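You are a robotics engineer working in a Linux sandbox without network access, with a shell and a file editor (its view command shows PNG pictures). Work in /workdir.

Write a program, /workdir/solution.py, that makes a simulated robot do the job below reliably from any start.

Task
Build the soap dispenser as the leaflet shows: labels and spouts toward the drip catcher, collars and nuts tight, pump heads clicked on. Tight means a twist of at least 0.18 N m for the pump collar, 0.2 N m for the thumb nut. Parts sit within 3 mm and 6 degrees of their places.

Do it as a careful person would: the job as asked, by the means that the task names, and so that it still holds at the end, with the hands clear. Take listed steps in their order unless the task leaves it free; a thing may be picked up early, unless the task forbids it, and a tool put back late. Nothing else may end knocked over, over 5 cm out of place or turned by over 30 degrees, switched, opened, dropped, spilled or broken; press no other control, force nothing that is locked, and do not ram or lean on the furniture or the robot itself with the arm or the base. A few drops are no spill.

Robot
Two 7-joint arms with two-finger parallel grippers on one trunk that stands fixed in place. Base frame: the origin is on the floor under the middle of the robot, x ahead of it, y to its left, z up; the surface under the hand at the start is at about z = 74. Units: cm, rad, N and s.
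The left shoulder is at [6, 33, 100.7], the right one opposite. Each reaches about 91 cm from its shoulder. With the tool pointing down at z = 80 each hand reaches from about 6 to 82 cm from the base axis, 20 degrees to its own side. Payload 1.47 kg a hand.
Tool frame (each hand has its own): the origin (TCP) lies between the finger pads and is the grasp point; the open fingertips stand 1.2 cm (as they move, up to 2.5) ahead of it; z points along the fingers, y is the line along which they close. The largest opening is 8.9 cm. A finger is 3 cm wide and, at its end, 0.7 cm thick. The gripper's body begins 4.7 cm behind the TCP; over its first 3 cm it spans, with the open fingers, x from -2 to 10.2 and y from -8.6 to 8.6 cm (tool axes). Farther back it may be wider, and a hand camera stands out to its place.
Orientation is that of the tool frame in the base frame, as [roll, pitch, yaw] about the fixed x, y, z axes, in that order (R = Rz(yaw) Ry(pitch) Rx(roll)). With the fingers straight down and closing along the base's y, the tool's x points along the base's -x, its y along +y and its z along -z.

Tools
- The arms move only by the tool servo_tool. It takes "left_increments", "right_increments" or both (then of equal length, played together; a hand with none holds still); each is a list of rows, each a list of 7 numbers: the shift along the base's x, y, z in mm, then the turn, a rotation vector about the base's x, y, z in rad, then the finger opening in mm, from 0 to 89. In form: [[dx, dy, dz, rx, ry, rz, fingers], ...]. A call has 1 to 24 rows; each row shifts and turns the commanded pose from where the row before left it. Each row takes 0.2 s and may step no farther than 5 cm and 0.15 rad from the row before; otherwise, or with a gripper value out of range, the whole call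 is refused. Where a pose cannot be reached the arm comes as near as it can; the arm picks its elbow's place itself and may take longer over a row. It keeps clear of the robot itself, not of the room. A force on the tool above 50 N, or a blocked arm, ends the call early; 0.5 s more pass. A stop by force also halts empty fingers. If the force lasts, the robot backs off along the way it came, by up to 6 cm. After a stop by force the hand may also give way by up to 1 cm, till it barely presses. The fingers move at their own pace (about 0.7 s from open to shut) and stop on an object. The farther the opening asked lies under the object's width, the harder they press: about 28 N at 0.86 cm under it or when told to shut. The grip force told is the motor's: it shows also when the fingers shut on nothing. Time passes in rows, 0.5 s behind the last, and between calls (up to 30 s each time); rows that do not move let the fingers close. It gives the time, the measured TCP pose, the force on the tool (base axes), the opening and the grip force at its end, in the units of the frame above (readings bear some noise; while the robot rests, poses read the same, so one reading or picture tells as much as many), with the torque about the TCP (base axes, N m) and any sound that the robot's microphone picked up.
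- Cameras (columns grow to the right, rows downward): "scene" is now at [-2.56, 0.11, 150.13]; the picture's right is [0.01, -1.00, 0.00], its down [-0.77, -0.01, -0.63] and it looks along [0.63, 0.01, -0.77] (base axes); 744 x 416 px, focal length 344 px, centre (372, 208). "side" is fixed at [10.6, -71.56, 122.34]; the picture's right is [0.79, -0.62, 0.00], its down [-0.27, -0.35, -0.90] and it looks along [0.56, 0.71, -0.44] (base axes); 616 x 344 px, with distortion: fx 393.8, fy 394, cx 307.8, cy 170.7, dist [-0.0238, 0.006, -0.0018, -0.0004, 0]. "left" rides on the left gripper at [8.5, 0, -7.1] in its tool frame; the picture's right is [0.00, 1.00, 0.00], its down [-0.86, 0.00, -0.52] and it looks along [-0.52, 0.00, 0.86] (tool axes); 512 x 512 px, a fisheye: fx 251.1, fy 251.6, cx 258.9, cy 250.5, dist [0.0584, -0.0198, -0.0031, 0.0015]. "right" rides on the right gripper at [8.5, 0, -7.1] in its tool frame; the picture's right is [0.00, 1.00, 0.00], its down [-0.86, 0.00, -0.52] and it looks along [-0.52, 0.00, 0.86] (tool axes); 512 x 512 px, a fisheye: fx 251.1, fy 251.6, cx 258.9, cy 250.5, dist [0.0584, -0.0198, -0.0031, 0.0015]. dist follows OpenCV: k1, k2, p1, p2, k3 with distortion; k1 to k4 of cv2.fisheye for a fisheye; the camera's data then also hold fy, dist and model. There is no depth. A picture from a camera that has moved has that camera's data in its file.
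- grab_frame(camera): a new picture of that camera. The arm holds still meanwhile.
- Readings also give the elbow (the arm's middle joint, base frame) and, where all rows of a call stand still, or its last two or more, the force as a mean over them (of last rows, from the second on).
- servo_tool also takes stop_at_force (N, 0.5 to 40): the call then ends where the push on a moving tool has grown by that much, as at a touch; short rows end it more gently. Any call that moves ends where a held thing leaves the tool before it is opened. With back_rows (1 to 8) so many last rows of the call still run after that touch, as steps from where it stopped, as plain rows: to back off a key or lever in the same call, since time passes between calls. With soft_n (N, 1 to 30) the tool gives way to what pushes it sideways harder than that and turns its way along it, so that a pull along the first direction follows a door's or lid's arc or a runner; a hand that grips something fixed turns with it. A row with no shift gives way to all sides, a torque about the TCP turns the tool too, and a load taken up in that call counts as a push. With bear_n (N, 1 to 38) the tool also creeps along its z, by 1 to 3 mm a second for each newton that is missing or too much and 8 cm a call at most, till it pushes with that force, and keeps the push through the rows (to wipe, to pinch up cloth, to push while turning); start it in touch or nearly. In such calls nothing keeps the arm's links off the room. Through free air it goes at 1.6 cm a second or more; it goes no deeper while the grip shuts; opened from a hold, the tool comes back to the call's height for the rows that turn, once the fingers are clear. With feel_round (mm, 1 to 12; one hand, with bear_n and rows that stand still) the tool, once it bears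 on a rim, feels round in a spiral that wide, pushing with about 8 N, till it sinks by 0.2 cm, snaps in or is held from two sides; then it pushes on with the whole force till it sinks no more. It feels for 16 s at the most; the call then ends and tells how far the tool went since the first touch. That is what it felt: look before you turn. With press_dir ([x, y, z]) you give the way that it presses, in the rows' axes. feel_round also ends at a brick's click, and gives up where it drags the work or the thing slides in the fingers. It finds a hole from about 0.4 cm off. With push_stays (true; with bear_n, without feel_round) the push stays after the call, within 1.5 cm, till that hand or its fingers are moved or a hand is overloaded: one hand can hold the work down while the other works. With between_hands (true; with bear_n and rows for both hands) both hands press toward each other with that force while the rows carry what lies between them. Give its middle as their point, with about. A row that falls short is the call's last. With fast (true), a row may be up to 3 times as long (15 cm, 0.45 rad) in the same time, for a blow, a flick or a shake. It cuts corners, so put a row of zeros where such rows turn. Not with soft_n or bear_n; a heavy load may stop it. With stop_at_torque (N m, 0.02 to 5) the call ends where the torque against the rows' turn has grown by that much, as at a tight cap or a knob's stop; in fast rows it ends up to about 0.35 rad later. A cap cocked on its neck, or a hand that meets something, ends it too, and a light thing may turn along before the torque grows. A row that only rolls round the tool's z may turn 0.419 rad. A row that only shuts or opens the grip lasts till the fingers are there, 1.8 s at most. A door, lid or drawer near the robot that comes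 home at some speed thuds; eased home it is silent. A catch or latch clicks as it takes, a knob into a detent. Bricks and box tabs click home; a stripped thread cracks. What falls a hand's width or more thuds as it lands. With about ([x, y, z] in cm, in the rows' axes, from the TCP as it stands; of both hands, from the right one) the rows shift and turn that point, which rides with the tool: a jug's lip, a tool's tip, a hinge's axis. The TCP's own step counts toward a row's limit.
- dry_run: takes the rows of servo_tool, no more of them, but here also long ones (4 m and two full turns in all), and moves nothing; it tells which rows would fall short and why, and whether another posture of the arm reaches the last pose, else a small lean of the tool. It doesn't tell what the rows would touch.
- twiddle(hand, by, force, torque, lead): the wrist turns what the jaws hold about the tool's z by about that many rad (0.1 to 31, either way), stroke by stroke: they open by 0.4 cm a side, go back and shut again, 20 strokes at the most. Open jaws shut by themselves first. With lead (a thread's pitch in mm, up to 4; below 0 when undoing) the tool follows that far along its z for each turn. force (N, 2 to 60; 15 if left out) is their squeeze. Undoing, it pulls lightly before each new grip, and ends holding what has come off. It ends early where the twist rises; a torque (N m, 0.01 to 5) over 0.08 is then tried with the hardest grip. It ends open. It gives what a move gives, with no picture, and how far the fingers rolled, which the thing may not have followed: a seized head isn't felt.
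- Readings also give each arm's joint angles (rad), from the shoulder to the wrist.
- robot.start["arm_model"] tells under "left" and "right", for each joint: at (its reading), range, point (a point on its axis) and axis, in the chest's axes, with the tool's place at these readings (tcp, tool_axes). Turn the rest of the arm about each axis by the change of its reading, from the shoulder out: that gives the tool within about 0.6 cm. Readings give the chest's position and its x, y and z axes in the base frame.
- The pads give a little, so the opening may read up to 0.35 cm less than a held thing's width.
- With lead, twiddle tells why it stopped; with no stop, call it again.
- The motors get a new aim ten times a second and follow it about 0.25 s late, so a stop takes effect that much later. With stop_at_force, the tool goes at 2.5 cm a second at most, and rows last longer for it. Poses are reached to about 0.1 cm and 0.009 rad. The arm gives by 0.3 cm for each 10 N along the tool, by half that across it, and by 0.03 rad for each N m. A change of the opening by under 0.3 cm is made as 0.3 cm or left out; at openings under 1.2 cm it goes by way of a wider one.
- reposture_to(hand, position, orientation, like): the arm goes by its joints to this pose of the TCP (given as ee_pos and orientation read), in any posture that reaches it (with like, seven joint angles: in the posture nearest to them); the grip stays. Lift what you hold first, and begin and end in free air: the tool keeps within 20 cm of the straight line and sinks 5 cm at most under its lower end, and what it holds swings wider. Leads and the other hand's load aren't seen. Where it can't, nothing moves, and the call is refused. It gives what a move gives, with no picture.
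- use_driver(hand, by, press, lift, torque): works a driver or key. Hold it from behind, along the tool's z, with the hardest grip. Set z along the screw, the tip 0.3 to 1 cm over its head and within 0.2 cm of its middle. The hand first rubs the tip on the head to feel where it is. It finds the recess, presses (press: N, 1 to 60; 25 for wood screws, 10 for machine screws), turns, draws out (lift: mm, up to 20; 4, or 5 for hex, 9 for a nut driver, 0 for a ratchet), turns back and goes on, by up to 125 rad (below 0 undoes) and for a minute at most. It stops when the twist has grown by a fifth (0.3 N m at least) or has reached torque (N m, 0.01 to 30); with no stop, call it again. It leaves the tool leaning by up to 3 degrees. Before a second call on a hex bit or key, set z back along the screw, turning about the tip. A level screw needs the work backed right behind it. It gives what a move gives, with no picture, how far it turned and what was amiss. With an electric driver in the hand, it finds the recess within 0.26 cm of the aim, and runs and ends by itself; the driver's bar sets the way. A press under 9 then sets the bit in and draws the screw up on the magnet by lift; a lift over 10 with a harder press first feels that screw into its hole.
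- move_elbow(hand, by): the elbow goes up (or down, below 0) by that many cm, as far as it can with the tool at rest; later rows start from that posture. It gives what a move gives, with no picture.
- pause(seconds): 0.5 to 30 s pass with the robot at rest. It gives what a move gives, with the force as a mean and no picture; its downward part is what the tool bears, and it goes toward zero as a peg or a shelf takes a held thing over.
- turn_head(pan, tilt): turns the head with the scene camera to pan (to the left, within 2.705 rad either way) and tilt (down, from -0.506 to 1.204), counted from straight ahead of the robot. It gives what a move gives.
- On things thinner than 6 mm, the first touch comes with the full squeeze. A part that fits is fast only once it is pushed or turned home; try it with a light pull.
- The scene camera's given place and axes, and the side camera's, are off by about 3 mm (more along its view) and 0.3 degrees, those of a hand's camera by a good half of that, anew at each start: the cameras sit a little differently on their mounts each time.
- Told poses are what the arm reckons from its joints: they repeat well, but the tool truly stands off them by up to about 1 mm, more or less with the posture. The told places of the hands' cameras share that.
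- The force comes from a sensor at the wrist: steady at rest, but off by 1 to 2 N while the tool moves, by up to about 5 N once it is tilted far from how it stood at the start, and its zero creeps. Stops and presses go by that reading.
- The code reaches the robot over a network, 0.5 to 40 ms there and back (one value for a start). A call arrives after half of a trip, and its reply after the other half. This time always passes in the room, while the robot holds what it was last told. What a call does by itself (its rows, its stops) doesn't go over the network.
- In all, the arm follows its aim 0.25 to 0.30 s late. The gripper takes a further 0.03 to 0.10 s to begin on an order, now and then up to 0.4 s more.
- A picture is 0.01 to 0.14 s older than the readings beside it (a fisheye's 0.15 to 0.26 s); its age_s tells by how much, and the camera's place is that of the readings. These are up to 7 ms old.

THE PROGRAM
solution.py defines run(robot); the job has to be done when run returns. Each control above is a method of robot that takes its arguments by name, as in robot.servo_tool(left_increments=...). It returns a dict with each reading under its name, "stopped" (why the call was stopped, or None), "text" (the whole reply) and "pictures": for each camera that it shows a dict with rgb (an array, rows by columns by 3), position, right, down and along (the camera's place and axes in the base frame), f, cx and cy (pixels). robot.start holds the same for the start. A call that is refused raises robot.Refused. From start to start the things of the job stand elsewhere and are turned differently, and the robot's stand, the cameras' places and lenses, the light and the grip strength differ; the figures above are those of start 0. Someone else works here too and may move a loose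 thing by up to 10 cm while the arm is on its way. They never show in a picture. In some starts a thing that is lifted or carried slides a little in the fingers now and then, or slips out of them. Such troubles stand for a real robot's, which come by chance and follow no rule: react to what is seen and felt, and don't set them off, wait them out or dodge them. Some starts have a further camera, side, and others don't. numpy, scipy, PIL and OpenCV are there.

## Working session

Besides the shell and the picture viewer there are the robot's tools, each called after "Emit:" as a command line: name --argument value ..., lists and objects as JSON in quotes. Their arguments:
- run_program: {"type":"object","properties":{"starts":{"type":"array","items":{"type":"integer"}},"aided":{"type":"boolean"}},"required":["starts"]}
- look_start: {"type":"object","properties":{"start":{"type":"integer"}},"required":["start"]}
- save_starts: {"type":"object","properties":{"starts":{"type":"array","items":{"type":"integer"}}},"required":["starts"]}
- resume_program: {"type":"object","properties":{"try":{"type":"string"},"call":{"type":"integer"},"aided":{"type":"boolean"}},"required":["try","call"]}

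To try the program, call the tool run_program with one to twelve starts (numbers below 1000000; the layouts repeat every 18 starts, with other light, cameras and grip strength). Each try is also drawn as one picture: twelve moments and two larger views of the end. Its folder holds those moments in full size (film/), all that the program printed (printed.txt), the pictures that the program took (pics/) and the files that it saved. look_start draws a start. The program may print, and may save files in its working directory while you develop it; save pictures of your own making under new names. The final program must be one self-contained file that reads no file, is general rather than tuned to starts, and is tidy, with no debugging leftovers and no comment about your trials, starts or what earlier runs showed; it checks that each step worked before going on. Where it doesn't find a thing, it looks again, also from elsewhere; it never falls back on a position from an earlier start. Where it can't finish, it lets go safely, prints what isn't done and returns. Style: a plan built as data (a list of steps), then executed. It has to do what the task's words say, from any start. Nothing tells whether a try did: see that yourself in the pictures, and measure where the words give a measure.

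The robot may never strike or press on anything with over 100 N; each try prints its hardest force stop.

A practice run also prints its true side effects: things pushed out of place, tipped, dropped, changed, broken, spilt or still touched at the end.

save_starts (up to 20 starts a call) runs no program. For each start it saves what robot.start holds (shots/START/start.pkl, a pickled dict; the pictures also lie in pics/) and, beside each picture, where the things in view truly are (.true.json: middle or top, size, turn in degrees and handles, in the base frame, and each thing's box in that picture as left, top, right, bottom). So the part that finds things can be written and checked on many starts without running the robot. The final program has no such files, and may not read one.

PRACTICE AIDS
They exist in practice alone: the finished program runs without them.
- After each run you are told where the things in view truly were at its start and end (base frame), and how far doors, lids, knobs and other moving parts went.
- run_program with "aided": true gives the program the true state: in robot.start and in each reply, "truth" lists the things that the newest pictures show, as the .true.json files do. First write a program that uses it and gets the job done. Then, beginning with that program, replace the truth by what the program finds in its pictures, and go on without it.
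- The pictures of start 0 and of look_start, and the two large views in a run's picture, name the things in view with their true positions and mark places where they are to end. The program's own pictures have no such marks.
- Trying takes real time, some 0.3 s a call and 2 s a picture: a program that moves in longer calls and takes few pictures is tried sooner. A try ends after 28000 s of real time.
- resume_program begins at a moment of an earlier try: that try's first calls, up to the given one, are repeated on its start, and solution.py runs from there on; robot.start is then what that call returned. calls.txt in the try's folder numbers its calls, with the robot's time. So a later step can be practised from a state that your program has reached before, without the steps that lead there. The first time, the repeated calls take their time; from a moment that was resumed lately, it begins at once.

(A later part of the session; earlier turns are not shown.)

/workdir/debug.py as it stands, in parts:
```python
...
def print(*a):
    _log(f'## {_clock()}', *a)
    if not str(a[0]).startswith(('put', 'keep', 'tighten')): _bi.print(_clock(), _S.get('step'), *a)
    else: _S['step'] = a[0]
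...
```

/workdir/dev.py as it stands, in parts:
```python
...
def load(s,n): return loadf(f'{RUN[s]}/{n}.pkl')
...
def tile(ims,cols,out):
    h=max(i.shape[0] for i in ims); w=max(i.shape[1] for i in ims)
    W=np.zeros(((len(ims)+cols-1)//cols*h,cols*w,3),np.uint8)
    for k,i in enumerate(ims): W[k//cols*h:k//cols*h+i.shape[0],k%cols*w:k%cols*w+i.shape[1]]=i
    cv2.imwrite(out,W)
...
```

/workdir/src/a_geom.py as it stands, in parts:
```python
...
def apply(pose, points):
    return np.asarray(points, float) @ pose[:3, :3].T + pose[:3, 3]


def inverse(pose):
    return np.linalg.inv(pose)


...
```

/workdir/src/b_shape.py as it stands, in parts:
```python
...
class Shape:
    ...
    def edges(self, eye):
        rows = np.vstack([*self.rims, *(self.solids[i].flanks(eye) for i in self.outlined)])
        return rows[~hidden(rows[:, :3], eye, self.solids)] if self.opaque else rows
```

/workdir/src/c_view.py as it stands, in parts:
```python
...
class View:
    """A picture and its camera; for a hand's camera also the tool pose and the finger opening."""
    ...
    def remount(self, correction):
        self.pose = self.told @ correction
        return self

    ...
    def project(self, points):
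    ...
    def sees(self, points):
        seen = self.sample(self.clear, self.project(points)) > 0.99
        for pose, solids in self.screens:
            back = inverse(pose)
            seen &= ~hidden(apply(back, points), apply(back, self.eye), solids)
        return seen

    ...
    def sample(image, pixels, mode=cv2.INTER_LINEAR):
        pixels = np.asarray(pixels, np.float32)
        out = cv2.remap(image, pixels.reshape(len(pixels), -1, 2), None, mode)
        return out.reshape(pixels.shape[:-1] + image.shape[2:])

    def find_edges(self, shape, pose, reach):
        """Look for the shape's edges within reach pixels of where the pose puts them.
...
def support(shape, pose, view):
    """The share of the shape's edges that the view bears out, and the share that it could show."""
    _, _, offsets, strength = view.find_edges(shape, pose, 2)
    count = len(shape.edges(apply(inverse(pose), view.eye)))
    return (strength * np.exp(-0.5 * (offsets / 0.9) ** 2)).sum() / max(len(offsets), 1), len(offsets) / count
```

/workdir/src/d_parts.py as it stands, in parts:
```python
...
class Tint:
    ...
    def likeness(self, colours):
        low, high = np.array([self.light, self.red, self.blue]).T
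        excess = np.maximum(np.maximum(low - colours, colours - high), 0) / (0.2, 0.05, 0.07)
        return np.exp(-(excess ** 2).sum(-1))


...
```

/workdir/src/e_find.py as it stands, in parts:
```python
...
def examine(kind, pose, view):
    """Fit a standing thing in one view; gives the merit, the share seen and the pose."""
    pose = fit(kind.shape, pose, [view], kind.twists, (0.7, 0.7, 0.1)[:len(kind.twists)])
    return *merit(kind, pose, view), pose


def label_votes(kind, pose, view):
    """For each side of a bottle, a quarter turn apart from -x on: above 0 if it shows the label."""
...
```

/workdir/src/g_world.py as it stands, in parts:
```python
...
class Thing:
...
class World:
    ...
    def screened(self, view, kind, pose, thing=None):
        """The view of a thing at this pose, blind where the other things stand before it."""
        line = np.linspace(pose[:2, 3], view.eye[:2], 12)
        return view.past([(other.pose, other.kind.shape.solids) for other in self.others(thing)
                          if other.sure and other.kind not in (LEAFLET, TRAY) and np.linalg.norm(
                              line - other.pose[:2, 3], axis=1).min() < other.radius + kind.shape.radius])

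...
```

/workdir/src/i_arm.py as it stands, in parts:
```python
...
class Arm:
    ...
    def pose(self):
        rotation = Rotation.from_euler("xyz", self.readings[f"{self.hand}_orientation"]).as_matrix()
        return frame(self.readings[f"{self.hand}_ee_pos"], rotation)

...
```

Emit:
run_program --starts '[0,1,2,4]' --aided true

```text
start 0: the program ran to its end; ended at 271 s after 127 calls; force stops 0; side effects: none; picture: runs/014_start0/film.png
truly, at the start (base frame, cm): shampoo bottle middle [80.2, 10.4, 79.5], turned 24.0 degrees; pump tube middle [76.1, -29.1, 81.3], turned 56.0 degrees; conditioner bottle middle [71.3, 22.7, 79.5], turned 49.0 degrees; pump tube middle [73.0, -33.7, 81.3], turned 56.0 degrees; body wash bottle middle [47.8, -1.3, 79.5], turned 4.0 degrees; pump tube middle [69.9, -38.2, 81.3], turned 56.0 degrees; lock bar middle [59.1, 32.4, 74.4], turned -90.0 degrees; drip catcher middle [43.5, 22.2, 74.8], turned -63.0 degrees; pump collar middle [58.3, -21.5, 75.2], turned 92.0 degrees; pump head middle [49.3, -21.9, 75.4], turned -88.0 degrees; pump collar middle [58.6, -27.9, 75.2], turned 92.0 degrees; pump head middle [49.6, -28.3, 75.4], turned -88.0 degrees; pump collar middle [58.8, -34.3, 75.2], turned 92.0 degrees; pump head middle [49.8, -34.7, 75.4], turned -88.0 degrees; thumb nut middle [58.0, -40.0, 75.1], turned 92.0 degrees; thumb nut middle [50.0, -40.4, 75.1], turned 92.0 degrees
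truly, at the end (base frame, cm): shampoo bottle middle [80.2, 10.4, 79.5], turned 24.0 degrees; pump tube middle [76.1, -29.1, 81.3], turned 56.0 degrees; conditioner bottle middle [71.3, 22.7, 79.5], turned 49.0 degrees; pump tube middle [73.0, -33.7, 81.3], turned 56.0 degrees; body wash bottle middle [47.8, -1.3, 79.5], turned 4.0 degrees; pump tube middle [69.9, -38.2, 81.3], turned 56.0 degrees; lock bar middle [59.1, 32.4, 74.4], turned -90.0 degrees; drip catcher middle [63.9, 0.1, 76.0], turned -90.0 degrees; pump collar middle [58.3, -21.5, 75.2], turned 92.0 degrees; pump head middle [49.3, -21.9, 75.4], turned -88.0 degrees; pump collar middle [58.6, -27.9, 75.2], turned 92.0 degrees; pump head middle [49.6, -28.3, 75.4], turned -88.0 degrees; pump collar middle [58.8, -34.3, 75.2], turned 92.0 degrees; pump head middle [49.8, -34.7, 75.4], turned -88.0 degrees; thumb nut middle [58.0, -40.0, 75.1], turned 92.0 degrees; thumb nut middle [50.0, -40.4, 75.1], turned 92.0 degrees
149.8 put the shampoo bottle in place   again: the label of the shampoo isn't to be seen
166.5 put the shampoo bottle in place   again: the label of the shampoo isn't to be seen
182.7 put the shampoo bottle in place   again: the label of the shampoo isn't to be seen
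199.3 put the shampoo bottle in place   again: the label of the shampoo isn't to be seen
216.2 put the shampoo bottle in place   again: the label of the shampoo isn't to be seen
232.8 put the shampoo bottle in place   again: the label of the shampoo isn't to be seen
249.4 put the shampoo bottle in place   again: the label of the shampoo isn't to be seen
265.5 put the shampoo bottle in place   again: the label of the shampoo isn't to be seen
265.5 put the shampoo bottle in place Stopped: the label of the shampoo isn't to be seen
270.9 put the shampoo bottle in place Not done: put the shampoo bottle in place; put the conditioner bottle in place; put the body wash bottle in place; put the shampoo tube in place; put the conditioner tube in place; put the body wash tube in place; put the shampoo collar in place; tighten the shampoo collar; put the conditioner collar in place; tighten the conditioner collar; put the body wash collar in place; tighten the body wash collar; put the lock bar in place; put the right thumb nut in place; tighten the right thumb nut; put the left thumb nut in place; tighten the left thumb nut; put the shampoo head in place; put the conditioner head in place; put the body wash head in place
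cpu 38

start 1: the program ran to its end; ended at 305 s after 142 calls; force stops 0; side effects: none; picture: runs/014_start1/film.png
truly, at the start (base frame, cm): shampoo bottle middle [68.9, 18.2, 79.5], turned -87.0 degrees; pump tube middle [73.4, -34.0, 81.3], turned 82.0 degrees; conditioner bottle middle [47.1, 16.5, 79.5], turned 42.0 degrees; pump tube middle [72.6, -39.5, 81.3], turned 82.0 degrees; body wash bottle middle [63.9, 31.6, 79.5], turned -16.0 degrees; pump tube middle [71.9, -44.9, 81.3], turned 82.0 degrees; lock bar middle [77.2, -2.7, 74.4], turned -104.0 degrees; drip catcher middle [34.8, -3.7, 74.8], turned 124.0 degrees; pump collar middle [57.4, -37.8, 75.2], turned 64.0 degrees; pump head middle [49.3, -33.9, 75.4], turned -116.0 degrees; pump collar middle [54.6, -43.5, 75.2], turned 64.0 degrees; pump head middle [46.5, -39.6, 75.4], turned -116.0 degrees; pump collar middle [51.9, -49.3, 75.2], turned 64.0 degrees; pump head middle [43.7, -45.4, 75.4], turned -116.0 degrees; thumb nut middle [48.5, -54.0, 75.1], turned 64.0 degrees; thumb nut middle [41.3, -50.5, 75.1], turned 64.0 degrees
truly, at the end (base frame, cm): shampoo bottle middle [65.0, -3.0, 80.7], turned -90.0 degrees; pump tube middle [73.4, -34.0, 81.3], turned 82.0 degrees; conditioner bottle middle [47.1, 16.5, 79.5], turned 42.0 degrees; pump tube middle [72.6, -39.5, 81.3], turned 82.0 degrees; body wash bottle middle [63.9, 31.6, 79.5], turned -16.0 degrees; pump tube middle [71.9, -44.9, 81.3], turned 82.0 degrees; lock bar middle [77.2, -2.7, 74.4], turned -104.0 degrees; drip catcher middle [59.0, -10.1, 76.0], turned 90.0 degrees; pump collar middle [57.4, -37.8, 75.2], turned 64.0 degrees; pump head middle [49.3, -33.9, 75.4], turned -116.0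 degrees; pump collar middle [54.6, -43.5, 75.2], turned 64.0 degrees; pump head middle [46.5, -39.6, 75.4], turned -116.0 degrees; pump collar middle [51.9, -49.3, 75.2], turned 64.0 degrees; pump head middle [43.7, -45.4, 75.4], turned -116.0 degrees; thumb nut middle [48.5, -54.0, 75.1], turned 64.0 degrees; thumb nut middle [41.3, -50.5, 75.1], turned 64.0 degrees
145.8 put the shampoo bottle in place   again: it doesn't sit right in the fingers
160.9 put the shampoo bottle in place   again: things have moved
214.1 put the shampoo bottle in place   again: the label of the shampoo isn't to be seen
230.9 put the shampoo bottle in place   again: the label of the shampoo isn't to be seen
247.7 put the shampoo bottle in place   again: the label of the shampoo isn't to be seen
264.7 put the shampoo bottle in place   again: the label of the shampoo isn't to be seen
281.5 put the shampoo bottle in place   again: the label of the shampoo isn't to be seen
298.2 put the shampoo bottle in place   again: the label of the shampoo isn't to be seen
298.2 put the shampoo bottle in place Stopped: the label of the shampoo isn't to be seen
304.5 put the shampoo bottle in place Not done: put the shampoo bottle in place; put the conditioner bottle in place; put the body wash bottle in place; put the shampoo tube in place; put the conditioner tube in place; put the body wash tube in place; put the shampoo collar in place; tighten the shampoo collar; put the conditioner collar in place; tighten the conditioner collar; put the body wash collar in place; tighten the body wash collar; put the lock bar in place; put the right thumb nut in place; tighten the right thumb nut; put the left thumb nut in place; tighten the left thumb nut; put the shampoo head in place; put the conditioner head in place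; put the body wash head in place
cpu 38

start 2: the program ran to its end; ended at 242 s after 115 calls; force stops 0; side effects: none; picture: runs/014_start2/film.png
truly, at the start (base frame, cm): shampoo bottle middle [77.8, 27.5, 79.5], turned -18.0 degrees; pump tube middle [71.5, -21.3, 81.3], turned 76.0 degrees; conditioner bottle middle [75.0, 3.8, 79.5], turned 68.0 degrees; pump tube middle [70.2, -26.6, 81.3], turned 76.0 degrees; body wash bottle middle [41.7, 25.5, 79.5], turned -58.0 degrees; pump tube middle [68.9, -32.0, 81.3], turned 76.0 degrees; lock bar middle [58.2, 30.2, 74.4], turned -59.0 degrees; drip catcher middle [43.8, 3.5, 74.8], turned -79.0 degrees; pump collar middle [57.3, -23.4, 75.2], turned 79.0 degrees; pump head middle [48.5, -21.6, 75.4], turned -101.0 degrees; pump collar middle [56.1, -29.6, 75.2], turned 79.0 degrees; pump head middle [47.3, -27.9, 75.4], turned -101.0 degrees; pump collar middle [54.9, -35.9, 75.2], turned 79.0 degrees; pump head middle [46.0, -34.2, 75.4], turned -101.0 degrees; thumb nut middle [52.8, -41.3, 75.1], turned 79.0 degrees; thumb nut middle [45.0, -39.8, 75.1], turned 79.0 degrees
truly, at the end (base frame, cm): shampoo bottle middle [77.8, 27.5, 79.5], turned -18.0 degrees; pump tube middle [71.5, -21.3, 81.3], turned 76.0 degrees; conditioner bottle middle [75.0, 3.8, 79.5], turned 68.0 degrees; pump tube middle [70.2, -26.6, 81.3], turned 76.0 degrees; body wash bottle middle [41.7, 25.5, 79.5], turned -58.0 degrees; pump tube middle [68.9, -32.0, 81.3], turned 76.0 degrees; lock bar middle [58.2, 30.2, 74.4], turned -59.0 degrees; drip catcher middle [59.0, 0.0, 76.0], turned -90.0 degrees; pump collar middle [57.3, -23.4, 75.2], turned 79.0 degrees; pump head middle [48.5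, -21.6, 75.4], turned -101.0 degrees; pump collar middle [56.1, -29.6, 75.2], turned 79.0 degrees; pump head middle [47.3, -27.9, 75.4], turned -101.0 degrees; pump collar middle [54.9, -35.9, 75.2], turned 79.0 degrees; pump head middle [46.0, -34.2, 75.4], turned -101.0 degrees; thumb nut middle [52.8, -41.3, 75.1], turned 79.0 degrees; thumb nut middle [45.0, -39.8, 75.1], turned 79.0 degrees
140.6 put the shampoo bottle in place   again: things have moved
154.4 put the shampoo bottle in place   again: things have moved
168.3 put the shampoo bottle in place   again: things have moved
182.2 put the shampoo bottle in place   again: things have moved
196.1 put the shampoo bottle in place   again: things have moved
210.0 put the shampoo bottle in place   again: things have moved
223.8 put the shampoo bottle in place   again: things have moved
237.7 put the shampoo bottle in place   again: things have moved
237.7 put the shampoo bottle in place Stopped: things have moved
242.5 put the shampoo bottle in place Not done: put the shampoo bottle in place; put the conditioner bottle in place; put the body wash bottle in place; put the shampoo tube in place; put the conditioner tube in place; put the body wash tube in place; put the shampoo collar in place; tighten the shampoo collar; put the conditioner collar in place; tighten the conditioner collar; put the body wash collar in place; tighten the body wash collar; put the lock bar in place; put the right thumb nut in place; tighten the right thumb nut; put the left thumb nut in place; tighten the left thumb nut; put the shampoo head in place; put the conditioner head in place; put the body wash head in place
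cpu 37

start 4: the program ran to its end; ended at 352 s after 161 calls; force stops 0; side effects: none; picture: runs/014_start4/film.png
truly, at the start (base frame, cm): shampoo bottle middle [89.5, 16.1, 79.5], turned 51.0 degrees; pump tube middle [74.4, -32.5, 81.3], turned 84.0 degrees; conditioner bottle middle [29.8, 17.1, 79.5], turned 78.0 degrees; pump tube middle [73.8, -37.9, 81.3], turned 84.0 degrees; body wash bottle middle [75.1, -15.7, 79.5], turned 21.0 degrees; pump tube middle [73.2, -43.4, 81.3], turned 84.0 degrees; lock bar middle [50.5, 40.8, 74.4], turned 59.0 degrees; drip catcher middle [36.9, 1.9, 74.8], turned 107.0 degrees; pump collar middle [61.0, -33.1, 75.2], turned 74.0 degrees; pump head middle [52.3, -30.7, 75.4], turned -106.0 degrees; pump collar middle [59.3, -39.3, 75.2], turned 74.0 degrees; pump head middle [50.6, -36.9, 75.4], turned -106.0 degrees; pump collar middle [57.5, -45.5, 75.2], turned 74.0 degrees; pump head middle [48.9, -43.1, 75.4], turned -106.0 degrees; thumb nut middle [55.1, -50.7, 75.1], turned 74.0 degrees; thumb nut middle [47.4, -48.5, 75.1], turned 74.0 degrees
truly, at the end (base frame, cm): shampoo bottle middle [65.0, 2.1, 80.7], turned -90.0 degrees; pump tube middle [74.4, -32.5, 81.3], turned 84.0 degrees; conditioner bottle middle [29.8, 17.1, 79.5], turned 78.0 degrees; pump tube middle [73.8, -37.9, 81.3], turned 84.0 degrees; body wash bottle middle [75.1, -15.7, 79.5], turned 21.0 degrees; pump tube middle [73.2, -43.4, 81.3], turned 84.0 degrees; lock bar middle [50.5, 40.8, 74.4], turned 59.0 degrees; drip catcher middle [59.0, -5.0, 76.0], turned 90.0 degrees; pump collar middle [61.0, -33.1, 75.2], turned 74.0 degrees; pump head middle [52.3, -30.7, 75.4], turned -106.0 degrees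; pump collar middle [59.3, -39.3, 75.2], turned 74.0 degrees; pump head middle [50.6, -36.9, 75.4], turned -106.0 degrees; pump collar middle [57.5, -45.5, 75.2], turned 74.0 degrees; pump head middle [48.9, -43.1, 75.4], turned -106.0 degrees; thumb nut middle [55.1, -50.7, 75.1], turned 74.0 degrees; thumb nut middle [47.4, -48.5, 75.1], turned 74.0 degrees
224.3 put the shampoo bottle in place   again: the label of the shampoo isn't to be seen
241.4 put the shampoo bottle in place   again: the label of the shampoo isn't to be seen
258.6 put the shampoo bottle in place   again: the label of the shampoo isn't to be seen
275.9 put the shampoo bottle in place   again: the label of the shampoo isn't to be seen
293.3 put the shampoo bottle in place   again: the label of the shampoo isn't to be seen
310.7 put the shampoo bottle in place   again: the label of the shampoo isn't to be seen
328.2 put the shampoo bottle in place   again: the label of the shampoo isn't to be seen
345.8 put the shampoo bottle in place   again: the label of the shampoo isn't to be seen
345.8 put the shampoo bottle in place Stopped: the label of the shampoo isn't to be seen
352.1 put the shampoo bottle in place Not done: put the shampoo bottle in place; put the conditioner bottle in place; put the body wash bottle in place; put the shampoo tube in place; put the conditioner tube in place; put the body wash tube in place; put the shampoo collar in place; tighten the shampoo collar; put the conditioner collar in place; tighten the conditioner collar; put the body wash collar in place; tighten the body wash collar; put the lock bar in place; put the right thumb nut in place; tighten the right thumb nut; put the left thumb nut in place; tighten the left thumb nut; put the shampoo head in place; put the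 conditioner head in place; put the body wash head in place
cpu 40
```

```bash
cd /workdir && ls runs/014_start1 | head -8; sed -n '1,200p' runs/014_start1/log.txt | cut -c1-210 | grep -v discover | head -130
```

```text
calls.txt
film
film.png
log.txt
pics
printed.txt
solution.py
v001.pkl
[1] 5.4 l servo n24  p 41.59,40.49,107.91 a -23.4,13,0 F -0.1,0.3,0.2 w 8.88 j 0.1,1.2,-0.7 e 128
[2] 8.0 l servo n10  p 42,45.9,106.01 a 0.1,15,-0.2 F 0,0,0.4 w 8.88 j 0.1,1.1,-0.4 e 129
[3] 13.4 r servo n24  p 41.99,-46.31,106.03 a -23.1,13.1,0.2 F 0,-0.3,0.3 w 8.88 j 0.1,1.1,-0 e 129
[4] 15.9 r servo n10  p 41.97,-45.99,105.98 a -0,15,-0 F 0.1,0.2,0.2 w 8.88 j 0.2,1.1,-0.5 e 129
[6] look v001 scene
[7] look v002 left
[8] look v003 right
[9] 20.7 l servo n14  p 63.52,33.91,103.84 a 0.9,26.6,0.2 F -0.2,0,0.2 w 8.88 j -0,0.7,0 e 130
[10] look v004 left
[11] 24.3 l servo n15  p 38.67,14.94,104.73 a -29,16.5,0.1 F -0.2,0.2,0.2 w 8.88 j 0.2,1,-0.2 e 127
[12] look v005 left
[13] 27.9 l servo n15  p 42,45.98,105.99 a 0.1,15.2,0.1 F -0.1,0,0.3 w 8.88 j 0,1.1,-0.4 e 128
[14] 31.1 r servo n13  p 54.89,-30.36,104.2 a 3.2,22.6,0.3 F 0,0.2,0.1 w 8.88 j 0.2,0.8,-0.1 e 130
[15] look v006 right
[16] 34.8 r servo n15  p 64.37,-3.83,103.69 a 26.4,28.6,-0 F 0,-0.2,0.2 w 8.88 j -0.3,0.7,0.2 e 127
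[17] look v007 right
[18] 43.9 r servo n12  p 57.37,-11.64,93.87 a 22.7,26.2,0.2 F -0.1,-0.3,0.4 w 8.88 j -0.1,0.4,0.1 e 130
[19] look v008 right
[20] 48.8 r servo n21  p 56.38,-3.13,92.87 a -52.5,-0.1,-0 F -0.1,-0.1,0.2 w 8.88 j -0.2,1.1,1.6 e 125
[21] look v009 right
[22] 54.2 r servo n24  p 62.52,-17.77,92.99 a 94,0.1,-0.3 F 0.2,-0.4,-0.1 w 8.88 j -0.5,1.2,-1.1 e 123
[23] 55.6 r servo n4  p 62.7,-18.22,92.95 a 97.5,0.1,-0.3 F 0.1,0.5,-0.2 w 8.88 j -0.5,1.2,-1.1 e 123
[24] look v010 right
[25] 61.0 r servo n24  p 42.02,-45.9,105.99 a -0.1,15.1,0.2 F 0.2,0,0 w 8.88 j 0.5,1.2,-0.7 e 127
[26] 62.0 r servo n2  p 42.02,-45.87,105.99 a -0.1,15,0.2 F -0.1,0,0.3 w 8.88 j 0.5,1.2,-0.7 e 127
[27] 67.3 l servo n24  p 58.4,-7.5,93.67 a -37.4,29.2,-0 F -0.2,0.1,0.4 w 8.88 j -0.3,0.4,0.2 e 126
[28] look v011 left
[29] 72.2 l servo n21  p 64.86,-2.06,92.92 a -112.5,0,-0 F -0.3,-0.1,0.6 w 8.88 j -0.5,1.5,-1.3 e 114
[30] look v012 left
[31] 77.7 l servo n24  p 54.8,-15.06,92.93 a 37.4,-0.1,-0 F -0.3,0,0.6 w 8.88 j -0.1,1.4,1.5 e 115
[32] 79.0 l servo n4  p 54.8,-15.05,92.93 a 37.4,-0.1,-0 F -0.3,0.2,0.5 w 8.88 j -0.1,1.4,1.5 e 115
[33] look v013 left
   calibrate (65.02,-9.93,74.00 y0.1 t0.0) ('left', array([ 0.03, -0.04, -0.14]), array([2.12, 0.73, 0.94])) ('right', array([0.05, 0.04, 0.  ]), array([0.01, 0.06, 0.05]))
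   label shampoo True (68.91,18.23,74.00 y2.2 t0.0) TRUE [68.9, 18.2] z[74.0, 85.0] y3.0 t0
   label conditioner True (47.06,16.47,74.00 y131.7 t0.0) TRUE [47.1, 16.5] z[74.0, 85.0] y132.0 t0
   label body wash True (63.95,31.72,74.00 y73.8 t0.0) TRUE [63.9, 31.6] z[74.0, 85.0] y74.0 t0
## 79.0 keep the lock bar in reach
   plan lock bar 0.0s (np.float64(2.3), 'right', True, '(65.02,-9.93,84.55 y-179.9 t0.0)', array([76., 16.]), array([90., 16.]))
## 79.0 keep the conditioner bottle in reach
   plan conditioner 0.0s (np.float64(0.48), 'right', True, '(65.02,-9.93,75.20 y0.1 t0.0)', array([122.,  -0.]), array([-10.,   0.]))
## 79.0 keep the body wash bottle in reach
   plan body wash 0.0s (np.float64(0.74), 'left', True, '(65.03,-16.93,75.20 y0.1 t0.0)', array([ 4., 24.]), array([-70.,  24.]))
## 79.0 put the drip catcher in place
   plan drip catcher 0.1s (np.float64(1.34), 'left', True, '(58.92,-9.94,75.20 y0.1 t0.0)', array([-56.,   0.]), array([-90.,   0.]))
[34] 108.8 l servo n22  p 33.3,-4.81,84.26 a -56.3,-0,0 F -0.3,0,0.6 w 2.48 j -0.1,0.8,0.1 e 129
[35] look v014 left
   pin drip catcher True m0.94 s0.85 (34.85,-3.65,74.00 y34.1 t0.0) TRUE [34.8, -3.7] z[74.0, 75.6] y-146.0 t0
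[36] 110.5 l servo n5  p 33.25,-4.69,83.29 a -55.8,-0,0 F -0.3,0.1,0.5 w 2.48 j -0.2,0.7,0.1 e 128
[37] 114.6 l servo n18 {'stop_at_force': 6} p 33.29,-4.7,77.26 a -55.7,-0,0 F -0.5,0.2,0.5 w 2.48 j -0.3,0.6,0.2 e 126
   lower over 0.01 goal [33.3  -4.7  77.25]
[38] 116.2 l servo n3  p 33.3,-4.7,77.31 a -55.7,-0,0.1 F -0.2,0.5,1.8 w 0.32 j -0.3,0.6,0.2 e 127
[39] look v015 left
   pin drip catcher True m0.77 s0.55 (34.82,-3.70,74.00 y34.2 t0.0) TRUE [34.8, -3.7] z[74.0, 75.7] y-146.0 t1
   gauge CATCHER m0.85 s0.56 tool shift [ 0.02 -0.    0.01] rot [0.55 0.16 0.06]
[40] 118.7 l servo n9  p 33.22,-4.73,84.22 a -55.8,-0,0 F -0.1,0.1,0 w 0.28 j -0.1,0.8,0.1 e 129
[41] 122.2 l servo n15  p 57.13,-5.91,81.56 a -89.5,0,0.1 F -0.3,0.1,0.1 w 0.28 j -0.4,1,-0.7 e 118
[42] look v016 left
   gauge CATCHER m0.83 s0.58 tool shift [0.05 0.02 0.13] rot [0.63 0.64 0.21]
   held drip catcher SLID (58.91,-5.95,78.10 y0.6 t0.9) TRUE [58.9, -6.0] z[78.0, 79.9] y-180.0 t5
[43] 126.5 l servo n18  p 57.12,-9.91,81.66 a -90,0.6,0.6 F -0.5,0,-0.1 w 0.28 j -0.4,1.1,-0.7 e 116
[44] 130.4 l servo n18 {'stop_at_force': 5} p 57.15,-9.97,78.5 a -89.9,0.5,1 F 0,-0.1,1.7 w 0.32 j -0.4,1,-0.7 e 115 stopped in row 17 (left hand): TOUCH
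   lower over -0.14 goal [57.1  -9.9  78.64]
[45] 131.8 l servo n3  p 57.15,-9.86,78.48 a -89.8,0.5,1 F -0.4,0.1,0.5 w 2.48 j -0.4,1,-0.7 e 115
[46] 134.3 l servo n10  p 57.11,-9.88,85.43 a -89.9,0.6,0.6 F -0.3,-0.1,0.5 w 2.48 j -0.3,1.1,-0.7 e 117
[47] look v017 left
   confirm drip catcher m0.90 s0.69 (58.92,-9.94,75.20 y0.1 t0.0) -> (58.97,-10.05,75.20 y0.1 t0.0) TRUE [59.0, -10.1] z[75.2, 76.8] y-180.0 t0
## 134.3 put the shampoo bottle in place
   plan shampoo 0.0s (np.float64(0.07), 'left', True, '(65.01,-2.93,75.20 y0.1 t0.0)', array([-28.,   8.]), array([-30.,   8.]))
[48] 138.6 l servo n18  p 68.84,18.34,93.12 a -27.7,8,-0.3 F -0.4,-0.1,0.4 w 4.39 j -0.1,1,-0.2 e 123
[49] look v018 left
   pin shampoo True m0.60 s1.00 (69.04,18.18,74.00 y3.2 t0.0) TRUE [68.9, 18.2] z[74.0, 85.0] y3.0 t0
[50] 140.3 l servo n5  p 68.99,18.22,92.16 a -26.7,8,-0.2 F -0.3,0.1,0.5 w 4.39 j -0.1,1,-0.2 e 123
[51] 144.2 l servo n17 {'stop_at_force': 6} p 68.97,18.18,86.17 a -26.7,8,-0.2 F -0.3,0.1,0.5 w 4.39 j -0.1,0.9,-0.2 e 122
   lower over -0.00 goal [68.97 18.22 86.17]
[52] 145.8 l servo n3  p 68.95,18.21,86.18 a -26.8,7.9,0.1 F -0.1,-0.8,0.8 w 2.39 j -0.1,0.9,-0.2 e 122
[53] look v019 left
   pin shampoo False m0.50 s0.71 (68.98,18.21,74.00 y3.3 t0.0) TRUE [68.9, 18.2] z[74.0, 85.0] y3.0 t0
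## 145.8   again: it doesn't sit right in the fingers
[54] 147.2 l servo n3  p 68.96,18.21,86.19 a -26.8,7.9,0.1 F -0.3,0,0.5 w 3.89 j -0.1,0.9,-0.2 e 122
[55] 149.8 l servo n10  p 68.93,18.26,93.16 a -26.8,7.9,0.1 F -0.2,0.1,0.4 w 3.89 j -0.1,1,-0.2 e 123
[56] 152.8 l servo n12  p 62.75,19.25,96.85 a -13.9,26.8,-0.1 F -0.3,0,0.6 w 3.89 j -0,0.5,0 e 129
[57] 154.4 l servo n3  p 62.76,19.25,96.85 a -13.9,26.8,-0.1 F -0.2,0,0.4 w 8.88 j -0,0.5,0 e 129
[58] look v020 left
   refind shampoo True (68.89,18.30,74.00 y2.9 t0.0) TRUE [68.9, 18.2] z[74.0, 85.0] y3.0 t0
[59] 157.6 l servo n12  p 47.66,19.17,91.38 a -18.4,20.2,-0 F -0.3,0.1,0.6 w 8.88 j 0.1,0.4,-0.1 e 130
[60] look v021 left
   pin shampoo True m0.78 s0.97 (68.85,18.35,74.00 y2.4 t0.0) TRUE [68.9, 18.2] z[74.0, 85.0] y3.0 t0
   label shampoo True (68.85,18.35,74.00 y2.4 t0.0) TRUE [68.9, 18.2] z[74.0, 85.0] y3.0 t0
   plan shampoo 0.0s (np.float64(0.07), 'left', True, '(65.01,-2.93,75.20 y0.1 t0.0)', array([-28.,   8.]), array([-30.,   8.]))
[61] 160.9 l servo n13  p 68.73,18.43,93.15 a -27.5,8.1,0.1 F -0.3,0,0.4 w 4.37 j -0.1,1,-0.2 e 124
[62] look v022 left
   pin shampoo False m0.51 s1.00 (68.99,18.20,74.00 y3.4 t0.0) TRUE [68.9, 18.2] z[74.0, 85.0] y3.0 t0
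## 160.9   again: things have moved
[63] 163.9 l servo n12  p 62.49,19.37,96.89 a -13.6,26.9,0.1 F -0.2,0,0.6 w 4.37 j -0,0.5,0 e 129
[64] 165.5 l servo n3  p 62.49,19.36,96.88 a -13.6,26.9,0.1 F -0.1,0.1,0.5 w 8.88 j -0,0.5,0 e 129
[65] look v023 left
   refind shampoo True (68.89,18.30,74.00 y2.7 t0.0) TRUE [68.9, 18.2] z[74.0, 85.0] y3.0 t0
[66] 168.7 l servo n12  p 47.63,19.3,91.36 a -18.2,20,0.2 F -0.4,0,0.4 w 8.88 j 0.1,0.4,-0.1 e 130
[67] look v024 left
   pin shampoo True m0.78 s0.93 (68.83,18.38,74.00 y2.2 t0.0) TRUE [68.9, 18.2] z[74.0, 85.0] y3.0 t0
   label shampoo True (68.83,18.38,74.00 y2.2 t0.0) TRUE [68.9, 18.2] z[74.0, 85.0] y3.0 t0
   plan shampoo 0.0s (np.float64(0.07), 'left', True, '(65.01,-2.93,75.20 y0.1 t0.0)', array([-28.,   8.]), array([-30.,   8.]))
[68] 172.0 l servo n13  p 68.73,18.45,93.15 a -27.8,8,-0.1 F -0.2,0.2,0.4 w 4.39 j -0,1,-0.2 e 124
[69] look v025 left
   pin shampoo True m0.56 s1.00 (69.01,18.21,74.00 y3.4 t0.0) TRUE [68.9, 18.2] z[74.0, 85.0] y3.0 t0
[70] 173.6 l servo n5  p 68.97,18.2,92.16 a -26.6,8.1,-0.1 F -0.4,-0.1,0.6 w 4.39 j -0,1,-0.2 e 123
[71] 177.6 l servo n17 {'stop_at_force': 6} p 68.99,18.17,86.21 a -26.6,8.1,-0.1 F 0,0.1,0.6 w 4.39 j -0,0.9,-0.2 e 122
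   lower over 0.04 goal [68.95 18.24 86.17]
[72] 179.0 l servo n3  p 69,18.19,86.22 a -26.6,8.1,-0.1 F -0.1,0.4,0.7 w 2.39 j -0,0.9,-0.2 e 122
[73] look v026 left
   pin shampoo True m0.61 s0.71 (68.98,18.21,74.00 y3.4 t0.0) TRUE [68.9, 18.1] z[74.0, 85.0] y3.0 t0
   gauge SHAMPOO m0.63 s0.71 tool shift [-0.04  0.    0.05] rot [-0.18  0.09 -0.33]
[74] 181.4 l servo n9  p 68.99,18.2,93.19 a -26.6,8.1,-0.2 F -0.2,0.1,-2.3 w 2.39 j -0,1,-0.2 e 123
[75] 186.7 l servo n23  p 58.97,0.54,91.02 a -30.2,8,0.1 F -0.5,0,-2.1 w 2.39 j -0.2,0.9,0.1 e 125
[76] look v027 left
   gauge SHAMPOO m0.58 s0.72 tool shift [ 0.04 -0.02 -0.01] rot [ 0.05 -0.07  0.06]
   held shampoo  (58.96,0.61,78.80 y-0.2 t0.2) TRUE [58.9, 0.5] z[78.8, 89.8] y0.0 t0
[77] 191.2 l servo n19  p 65.07,-3.02,90.97 a -30.2,8,-0 F -0.4,0.2,-2.1 w 2.39 j -0.2,1.1,0.1 e 119
[78] 195.1 l servo n19 {'stop_at_force': 5} p 65.12,-2.99,87.44 a -29.6,8,-0 F 0.1,-0.1,-1.1 w 2.39 j -0.2,1,0.1 e 118 stopped in row 17 (left hand): TOUCH
   lower over 0.02 goal [65.08 -2.97 87.42]
[79] 196.4 l servo n3  p 65.12,-2.99,87.43 a -29.6,8,-0 F -0.2,0.3,0.7 w 4.39 j -0.2,1,0.1 e 118
[80] 199.0 l servo n10  p 65.08,-3.04,94.44 a -29.7,8,-0 F -0.4,0,0.6 w 4.39 j -0.2,1.2,0.1 e 119
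[81] look v028 left
   confirm shampoo m0.46 s0.86 (65.01,-2.93,75.20 y0.1 t0.0) -> (65.14,-2.96,75.20 y0.3 t0.0) TRUE [65.0, -3.0] z[75.2, 86.2] y0.0 t0
[82] 202.3 l servo n13  p 45.23,0.16,92.29 a -40,23.6,-0.1 F -0.2,0.3,0.6 w 4.39 j 0,0.4,-0 e 130
[83] 203.8 l servo n3  p 45.23,0.16,92.3 a -40,23.6,-0.1 F -0.3,0.2,0.5 w 8.88 j 0,0.4,-0 e 130
[84] look v029 left
   pin shampoo True m0.72 s0.91 (64.95,-2.79,75.20 y-0.5 t0.0) TRUE [65.0, -3.0] z[75.2, 86.2] y0.0 t0
   label shampoo False (64.95,-2.79,75.20 y-0.5 t0.0) TRUE [65.0, -3.0] z[75.2, 86.2] y0.0 t0
[85] 207.1 l servo n13  p 60.87,14.5,92.02 a -19.1,26.7,0.1 F -0.4,0.3,0.7 w 8.88 j -0.1,0.3,0 e 129
```

```bash
cd /workdir && cat >> dev.py <<'EOF'
def V(run,s,n):
    d=pickle.load(open(f'/workdir/runs/{run:03d}_start{s}/v{n:03d}.pkl','rb')); p=dict(d['pic']); p['rgb']=cv2.imdecode(p['rgb'],1)
    v=View(p,d['tool'],d['width']) if d['tool'] is not None else View(p)
    if d['mount'] is not None: v.remount(d['mount'])
    v.truth=d['truth']; v.name=f'{run}/{s}/{n}'; v.hold=d['hold']; v.world=World()
    v.world.things=[Thing(n,globals()[k],pose,loose,sure) for n,k,pose,loose,sure,*_ in d['things']]
    return v
def named(v,name,near=None):
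    c=[t for t in v.world.things if name in t.name]
    return min(c,key=lambda t:np.linalg.norm(t.pose[:2,3]-(v.tool[:2,3] if near is None else near)))
def draw2(v,shape,pose,size=420,text='',gain=1.0,pad=10,reach=2):
    """model points coloured by how well they are borne out"""
    pts,nr,off,st=v.find_edges(shape,pose,reach); E=shape.edges(apply(inverse(pose),v.eye)); al=v.project(apply(pose,E[:,:3])); uv=v.project(pts)
    c=(al.min(0)+al.max(0))/2; half=(al.max(0)-al.min(0)).max()/2+pad; sc=size/2/half
    M=np.array([[sc,0,size/2-sc*c[0]],[0,sc,size/2-sc*c[1]]])
    im=np.ascontiguousarray(np.clip(cv2.warpAffine(255*(v.rgb/255)**(1/gain),M,(size,size),flags=cv2.INTER_CUBIC),0,255).astype(np.uint8)[:,:,::-1])
    for p,o,s in zip(uv,off,st):
        q=s*np.exp(-.5*(o/.9)**2); cv2.circle(im,tuple(((M@[*p,1])*16).astype(int)),24,(0,int(255*q),int(255*(1-q))),-1,cv2.LINE_AA,4)
    cv2.putText(im,text or v.name,(3,14),0,0.5,(0,255,255),1)
    return im
EOF
cat > t12.py <<'EOF'
from dev import *
ims=[]
for s,n in ((1,22),(1,19),(1,28),(1,29),(2,18),(0,18)):
    v=V(14,s,n); t=named(v,'shampoo'); m,sh,p=examine(t.kind,t.pose,v.world.screened(v,t.kind,t.pose,t))
    ims.append(draw2(v,t.kind.shape,p,text=f'{v.name} {m:.2f}',gain=1.3)); print(label_votes(t.kind,p,v),label_votes(t.kind,p,v.world.screened(v,t.kind,t.pose,t)))
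tile(ims,3,'v/a.png')
EOF
python t12.py; grep -A3 "look v01[89]\|look v02[0-1]" runs/014_start0/log.txt | cut -c1-200 | grep -v servo;  grep -A1 "look v018" runs/014_start2/log.txt
```

```text
[0. 0. 0. 0.] [0. 0. 0. 0.]
[ 0.     0.    -0.573  0.   ] [ 0.     0.    -0.573  0.   ]
[0. 0. 0. 0.] [0. 0. 0. 0.]
[1. 0. 0. 0.] [0. 0. 0. 0.]
[0. 0. 0. 0.] [0. 0. 0. 0.]
[-1.  0.  0.  0.] [-1.  0.  0.  0.]
[50] look v018 left
   pin shampoo True m0.78 s1.00 (80.05,10.41,74.00 y24.7 t0.0) TRUE [80.2, 10.4] z[74.0, 85.0] y114.0 t0
   label shampoo False (80.05,10.41,74.00 y24.7 t0.0) TRUE [80.2, 10.4] z[74.0, 85.0] y114.0 t0
[52] look v019 left
   pin shampoo True m0.82 s1.00 (80.06,10.45,74.00 y23.9 t0.0) TRUE [80.2, 10.4] z[74.0, 85.0] y114.0 t0
   label shampoo False (80.06,10.45,74.00 y23.9 t0.0) TRUE [80.2, 10.4] z[74.0, 85.0] y114.0 t0
[54] look v020 left
   pin shampoo True m0.75 s0.20 (80.11,10.51,74.00 y24.7 t0.0) TRUE [80.2, 10.4] z[74.0, 85.0] y114.0 t0
   label shampoo False (80.11,10.51,74.00 y24.7 t0.0) TRUE [80.2, 10.4] z[74.0, 85.0] y114.0 t0
[56] look v021 left
   pin shampoo False m0.26 s0.24 (80.03,10.46,74.00 y23.7 t0.0) TRUE [80.2, 10.4] z[74.0, 85.0] y114.0 t0
   label shampoo False (80.11,10.51,74.00 y24.7 t0.0) TRUE [80.2, 10.4] z[74.0, 85.0] y114.0 t0
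## 149.8   again: the label of the shampoo isn't to be seen
[49] look v018 left
   confirm drip catcher m0.92 s0.70 (58.82,-0.01,75.20 y-0.1 t0.0) -> (58.98,0.00,75.20 y-0.1 t0.0) TRUE [59.0, 0.0] z[75.2, 76.8] y0.0 t0
```

View /workdir/v/a.png

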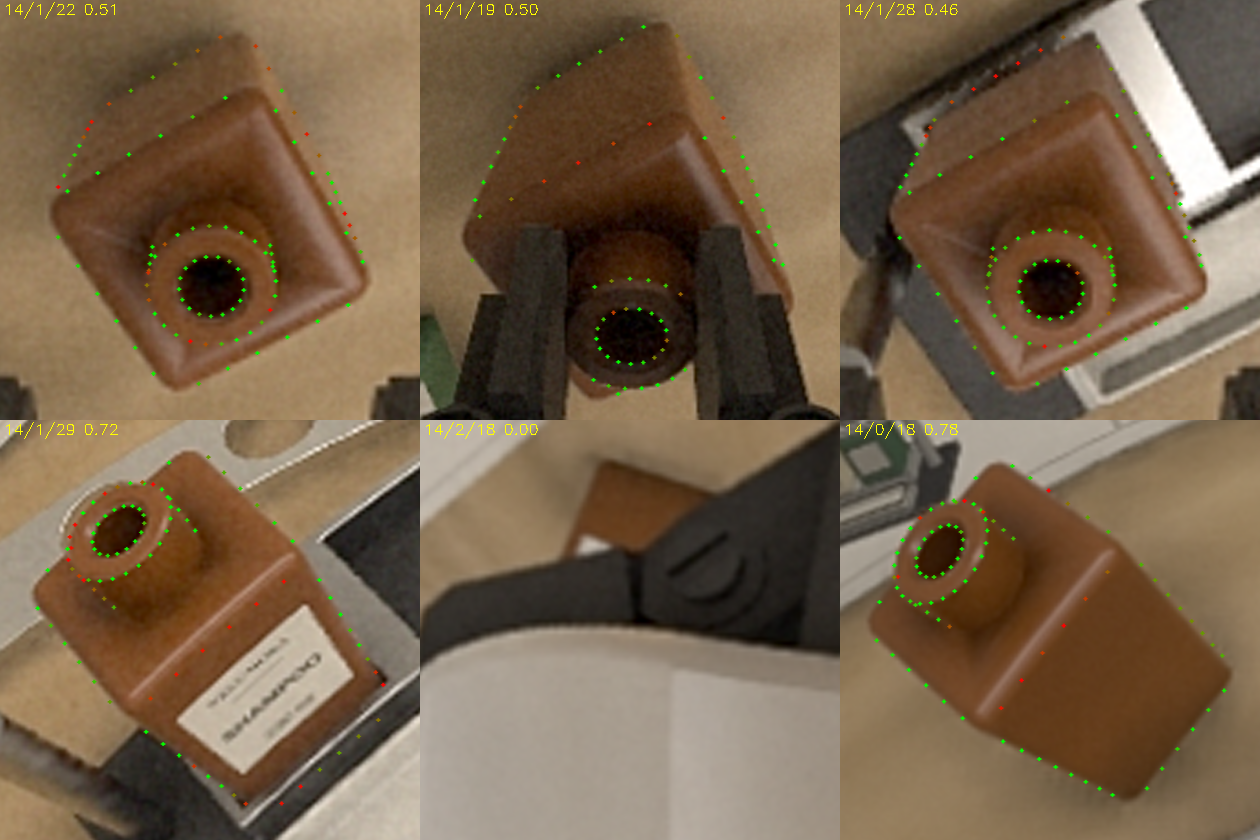

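```bash
cd /workdir && cat > t12.py <<'EOF'
from dev import *
for s,n in ((1,22),(1,19),(1,28),(1,29),(2,19),(0,18),(4,22),(4,23)):
    v=V(14,s,n); t=named(v,'shampoo'); w=v.world.screened(v,t.kind,t.pose,t); m,sh,p=examine(t.kind,t.pose,w)
    face=apply(p,t.kind.face); c=v.sample(v.colours,v.project(face))[w.sees(face)]
    print(s,n,round(m,2),np.round(support(t.kind.shape,p,w),2),np.median(c,0) if len(c) else None,t.kind.tint.likeness(c).mean().round(2), np.exp(np.log(v.rgb[250,100]+4)-np.array([0,0,0])).round(), v.colours[250,100])
EOF
python t12.py; grep  "shampoo" runs/014_start2/log.txt | head -12 | cut -c1-200;  grep -A40 "## .* put the shampoo" runs/014_start4/log.txt | cut -c1-200
```

```text
1 22 0.51 [0.75 1.  ] [-0.363  0.203  0.049] 0.35 [113.  90.  56.] [-0.232 -0.009 -0.081]
1 19 0.5 [0.76 0.71] [-1.104  0.235  0.003] 0.34 [86. 66. 42.] [-0.431  0.029 -0.062]
1 28 0.46 [0.83 0.86] [-0.265  0.117  0.141] 0.22 [130. 103.  69.] [-0.099 -0.    -0.007]
1 29 0.72 [0.72 0.91] [-0.729  0.366 -0.32 ] 0.92 [153. 119.  78.] [-0.054  0.019 -0.031]
2 19 0.35 [0.8 1. ] [-0.355  0.132  0.109] 0.09 [145. 117.  83.] [0.08  0.    0.002]
0 18 0.78 [0.78 1.  ] [-0.761  0.361 -0.267] 0.92 [107.  90.  66.] [-0.207 -0.026  0.041]
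4 22 0.79 [0.79 1.  ] [-0.735  0.323 -0.233] 0.91 [146. 114.  76.] [-0.063  0.004 -0.018]
4 23 0.74 [0.74 1.  ] [-0.7    0.31  -0.224] 0.92 [144. 110.  72.] [-0.134  0.029 -0.046]
   discover shampoo True 1.4s (77.60,27.30,74.00 y73.2 t0.0)
   label shampoo True (77.60,27.30,74.00 y73.2 t0.0) TRUE [77.8, 27.5] z[74.0, 85.0] y72.0 t0
## 135.5 put the shampoo bottle in place
   plan shampoo 0.0s (np.float64(0.23), 'left', True, '(64.93,6.99,75.20 y-0.1 t0.0)', array([3., 8.]), array([-70.,   8.]))
   pin shampoo False m0.35 s1.00 (77.72,27.51,74.00 y73.0 t0.0) TRUE [77.8, 27.5] z[74.0, 85.0] y72.0 t0
   refind shampoo True (77.64,27.50,74.00 y73.1 t0.0) TRUE [77.8, 27.5] z[74.0, 85.0] y72.0 t0
   pin shampoo True m0.82 s1.00 (77.64,27.44,74.00 y72.6 t0.0) TRUE [77.8, 27.5] z[74.0, 85.0] y72.0 t0
   label shampoo False (77.64,27.44,74.00 y72.6 t0.0) TRUE [77.8, 27.5] z[74.0, 85.0] y72.0 t0
   pin shampoo True m0.75 s1.00 (77.59,27.48,74.00 y71.9 t0.0) TRUE [77.8, 27.5] z[74.0, 85.0] y72.0 t0
   label shampoo True (77.59,27.48,74.00 y71.9 t0.0) TRUE [77.8, 27.5] z[74.0, 85.0] y72.0 t0
   plan shampoo 0.0s (np.float64(0.22), 'left', True, '(64.93,6.99,75.20 y-0.1 t0.0)', array([2., 8.]), array([-70.,   8.]))
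   pin shampoo False m0.30 s1.00 (77.74,27.51,74.00 y72.6 t0.0) TRUE [77.8, 27.5] z[74.0, 85.0] y72.0 t0
## 162.5 put the shampoo bottle in place
[59] 168.0 l servo n24  p 73.18,26.77,90.63 a -5.8,29.7,0.1 F 0.4,-0.3,-0.3 w 2.48 j 0.3,0.4,-0.2 e 124
[60] 169.6 l servo n3  p 73.17,26.76,90.63 a -5.8,29.7,0.1 F 0.4,-0.3,-0.3 w 8.87 j 0.3,0.4,-0.2 e 124
[61] look v022 left
   pin shampoo True m0.79 s1.00 (89.32,16.18,74.00 y49.1 t0.0) TRUE [89.5, 16.1] z[74.0, 85.0] y141.0 t0
   label shampoo False (89.32,16.18,74.00 y49.1 t0.0) TRUE [89.5, 16.1] z[74.0, 85.0] y141.0 t0
[62] 172.9 l servo n13  p 75.66,5.18,90.46 a -21.6,31.8,-0.1 F 0.1,0,0 w 8.87 j 0.3,0.4,-0.2 e 120
[63] look v023 left
   pin shampoo True m0.74 s1.00 (89.41,16.01,74.00 y51.4 t0.0) TRUE [89.5, 16.1] z[74.0, 85.0] y141.0 t0
   label shampoo False (89.41,16.01,74.00 y51.4 t0.0) TRUE [89.5, 16.1] z[74.0, 85.0] y141.0 t0
[64] 176.4 l servo n14  p 89.2,28.88,90.49 a -2.9,32,-0.3 F 0.3,-0.2,0 w 8.87 j 0.3,0.8,-0.1 e 108
[65] look v024 left
   pin shampoo False m0.54 s0.90 (89.40,16.18,74.00 y51.1 t0.0) TRUE [89.5, 16.1] z[74.0, 85.0] y141.0 t0
   label shampoo True (89.41,16.01,74.00 y141.4 t0.0) TRUE [89.5, 16.1] z[74.0, 85.0] y141.0 t0
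   plan shampoo 0.0s (np.float64(5.19), 'left', True, '(65.02,1.97,75.20 y-0.2 t0.0)', array([21., 46.]), array([-120.,   46.]))
[66] 179.7 l servo n13  p 88.46,15.65,93.25 a 21.1,46,0.2 F 0.2,-0.2,-0.4 w 4.39 j 0.1,0.7,0.8 e 108
[67] look v025 left
   pin shampoo True m0.89 s0.98 (89.39,16.15,74.00 y141.7 t0.0) TRUE [89.5, 16.1] z[74.0, 85.0] y141.0 t0
[68] 181.4 l servo n5  p 88.33,15.77,92.26 a 21.7,46.1,0.2 F 0.3,-0.3,0.2 w 4.39 j 0.1,0.7,0.8 e 107
[69] 185.3 l servo n17 {'stop_at_force': 6} p 88.35,15.81,86.3 a 21.7,46.1,0.2 F 0.3,-0.1,0.1 w 4.39 j 0.1,0.6,0.8 e 105
   lower over -0.01 goal [88.41 15.76 86.31]
[70] 186.7 l servo n3  p 88.35,15.78,86.3 a 21.6,46,0.1 F 0.7,-1,0 w 2.39 j 0.1,0.6,0.8 e 105
[71] look v026 left
   pin shampoo True m0.64 s0.62 (89.37,16.25,74.00 y140.9 t0.0) TRUE [89.4, 16.2] z[74.0, 85.0] y141.0 t0
   gauge SHAMPOO m0.69 s0.61 tool shift [-0.05  0.02  0.07] rot [ 0.74 -0.37 -0.68]
[72] 189.2 l servo n9  p 88.38,15.79,93.23 a 21.7,46,0.2 F 0.3,-0.4,-2.9 w 2.39 j 0.1,0.7,0.8 e 108
[73] 194.8 l servo n24  p 65.23,3.24,99.36 a -119.5,45.7,0.1 F 0.4,-0.4,-2.8 w 2.39 j 0.3,1.6,-1.7 e 112
[74] 197.0 l servo n8  p 65.59,3.07,91.09 a -119.4,45.7,0.1 F -0.1,-0.7,-2.5 w 2.39 j 0.3,1.5,-1.8 e 111
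[75] look v027 left
   gauge SHAMPOO m0.64 s0.62 tool shift [ 0.03 -0.02 -0.07] rot [0.01 0.18 1.03]
   held shampoo  (65.12,2.11,78.78 y-0.1 t0.3) TRUE [65.0, 2.1] z[78.8, 89.8] y0.0 t0
[76] 199.4 l servo n8  p 65.59,3.08,91.09 a -119.4,45.7,0.1 F 0,-0.6,-2.5 w 2.39 j 0.3,1.5,-1.8 e 111
[77] 203.1 l servo n19 {'stop_at_force': 5} p 65.64,3.09,87.52 a -119.3,46.1,-0.3 F 0,-0.5,-2 w 2.39 j 0.3,1.4,-1.8 e 110 stopped in row 16 (left hand): TOUCH
   lower over 0.02 goal [65.55  3.06 87.5 ]
[78] 204.5 l servo n3  p 65.64,3.09,87.51 a -119.3,46.1,-0.3 F 0,-0.2,-0.2 w 4.39 j 0.3,1.4,-1.8 e 110
[79] 207.1 l servo n10  p 65.58,3.11,94.5 a -119.3,46.1,-0.3 F -0.1,-0.5,-0.4 w 4.39 j 0.3,1.6,-1.8 e 112
[80] look v028 left
   confirm shampoo m0.84 s0.98 (65.02,1.97,75.20 y-0.2 t0.0) -> (65.03,2.14,75.20 y0.8 t0.0) TRUE [65.0, 2.1] z[75.2, 86.2] y0.0 t0
[81] 212.2 l servo n22  p 44.71,5.07,92.43 a -36,22.1,0.1 F 0,-0.4,0 w 4.39 j 0.3,0.4,-0.2 e 130
[82] 213.8 l servo n3  p 44.72,5.07,92.43 a -36,22.1,0.1 F 0.1,-0.6,0 w 8.87 j 0.3,0.4,-0.2 e 130
[83] look v029 left
--
## 352.1 Not done: put the shampoo bottle in place; put the conditioner bottle in place; put the body wash bottle in place; put the shampoo tube in place; put the conditioner tube in place; put the bo
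```

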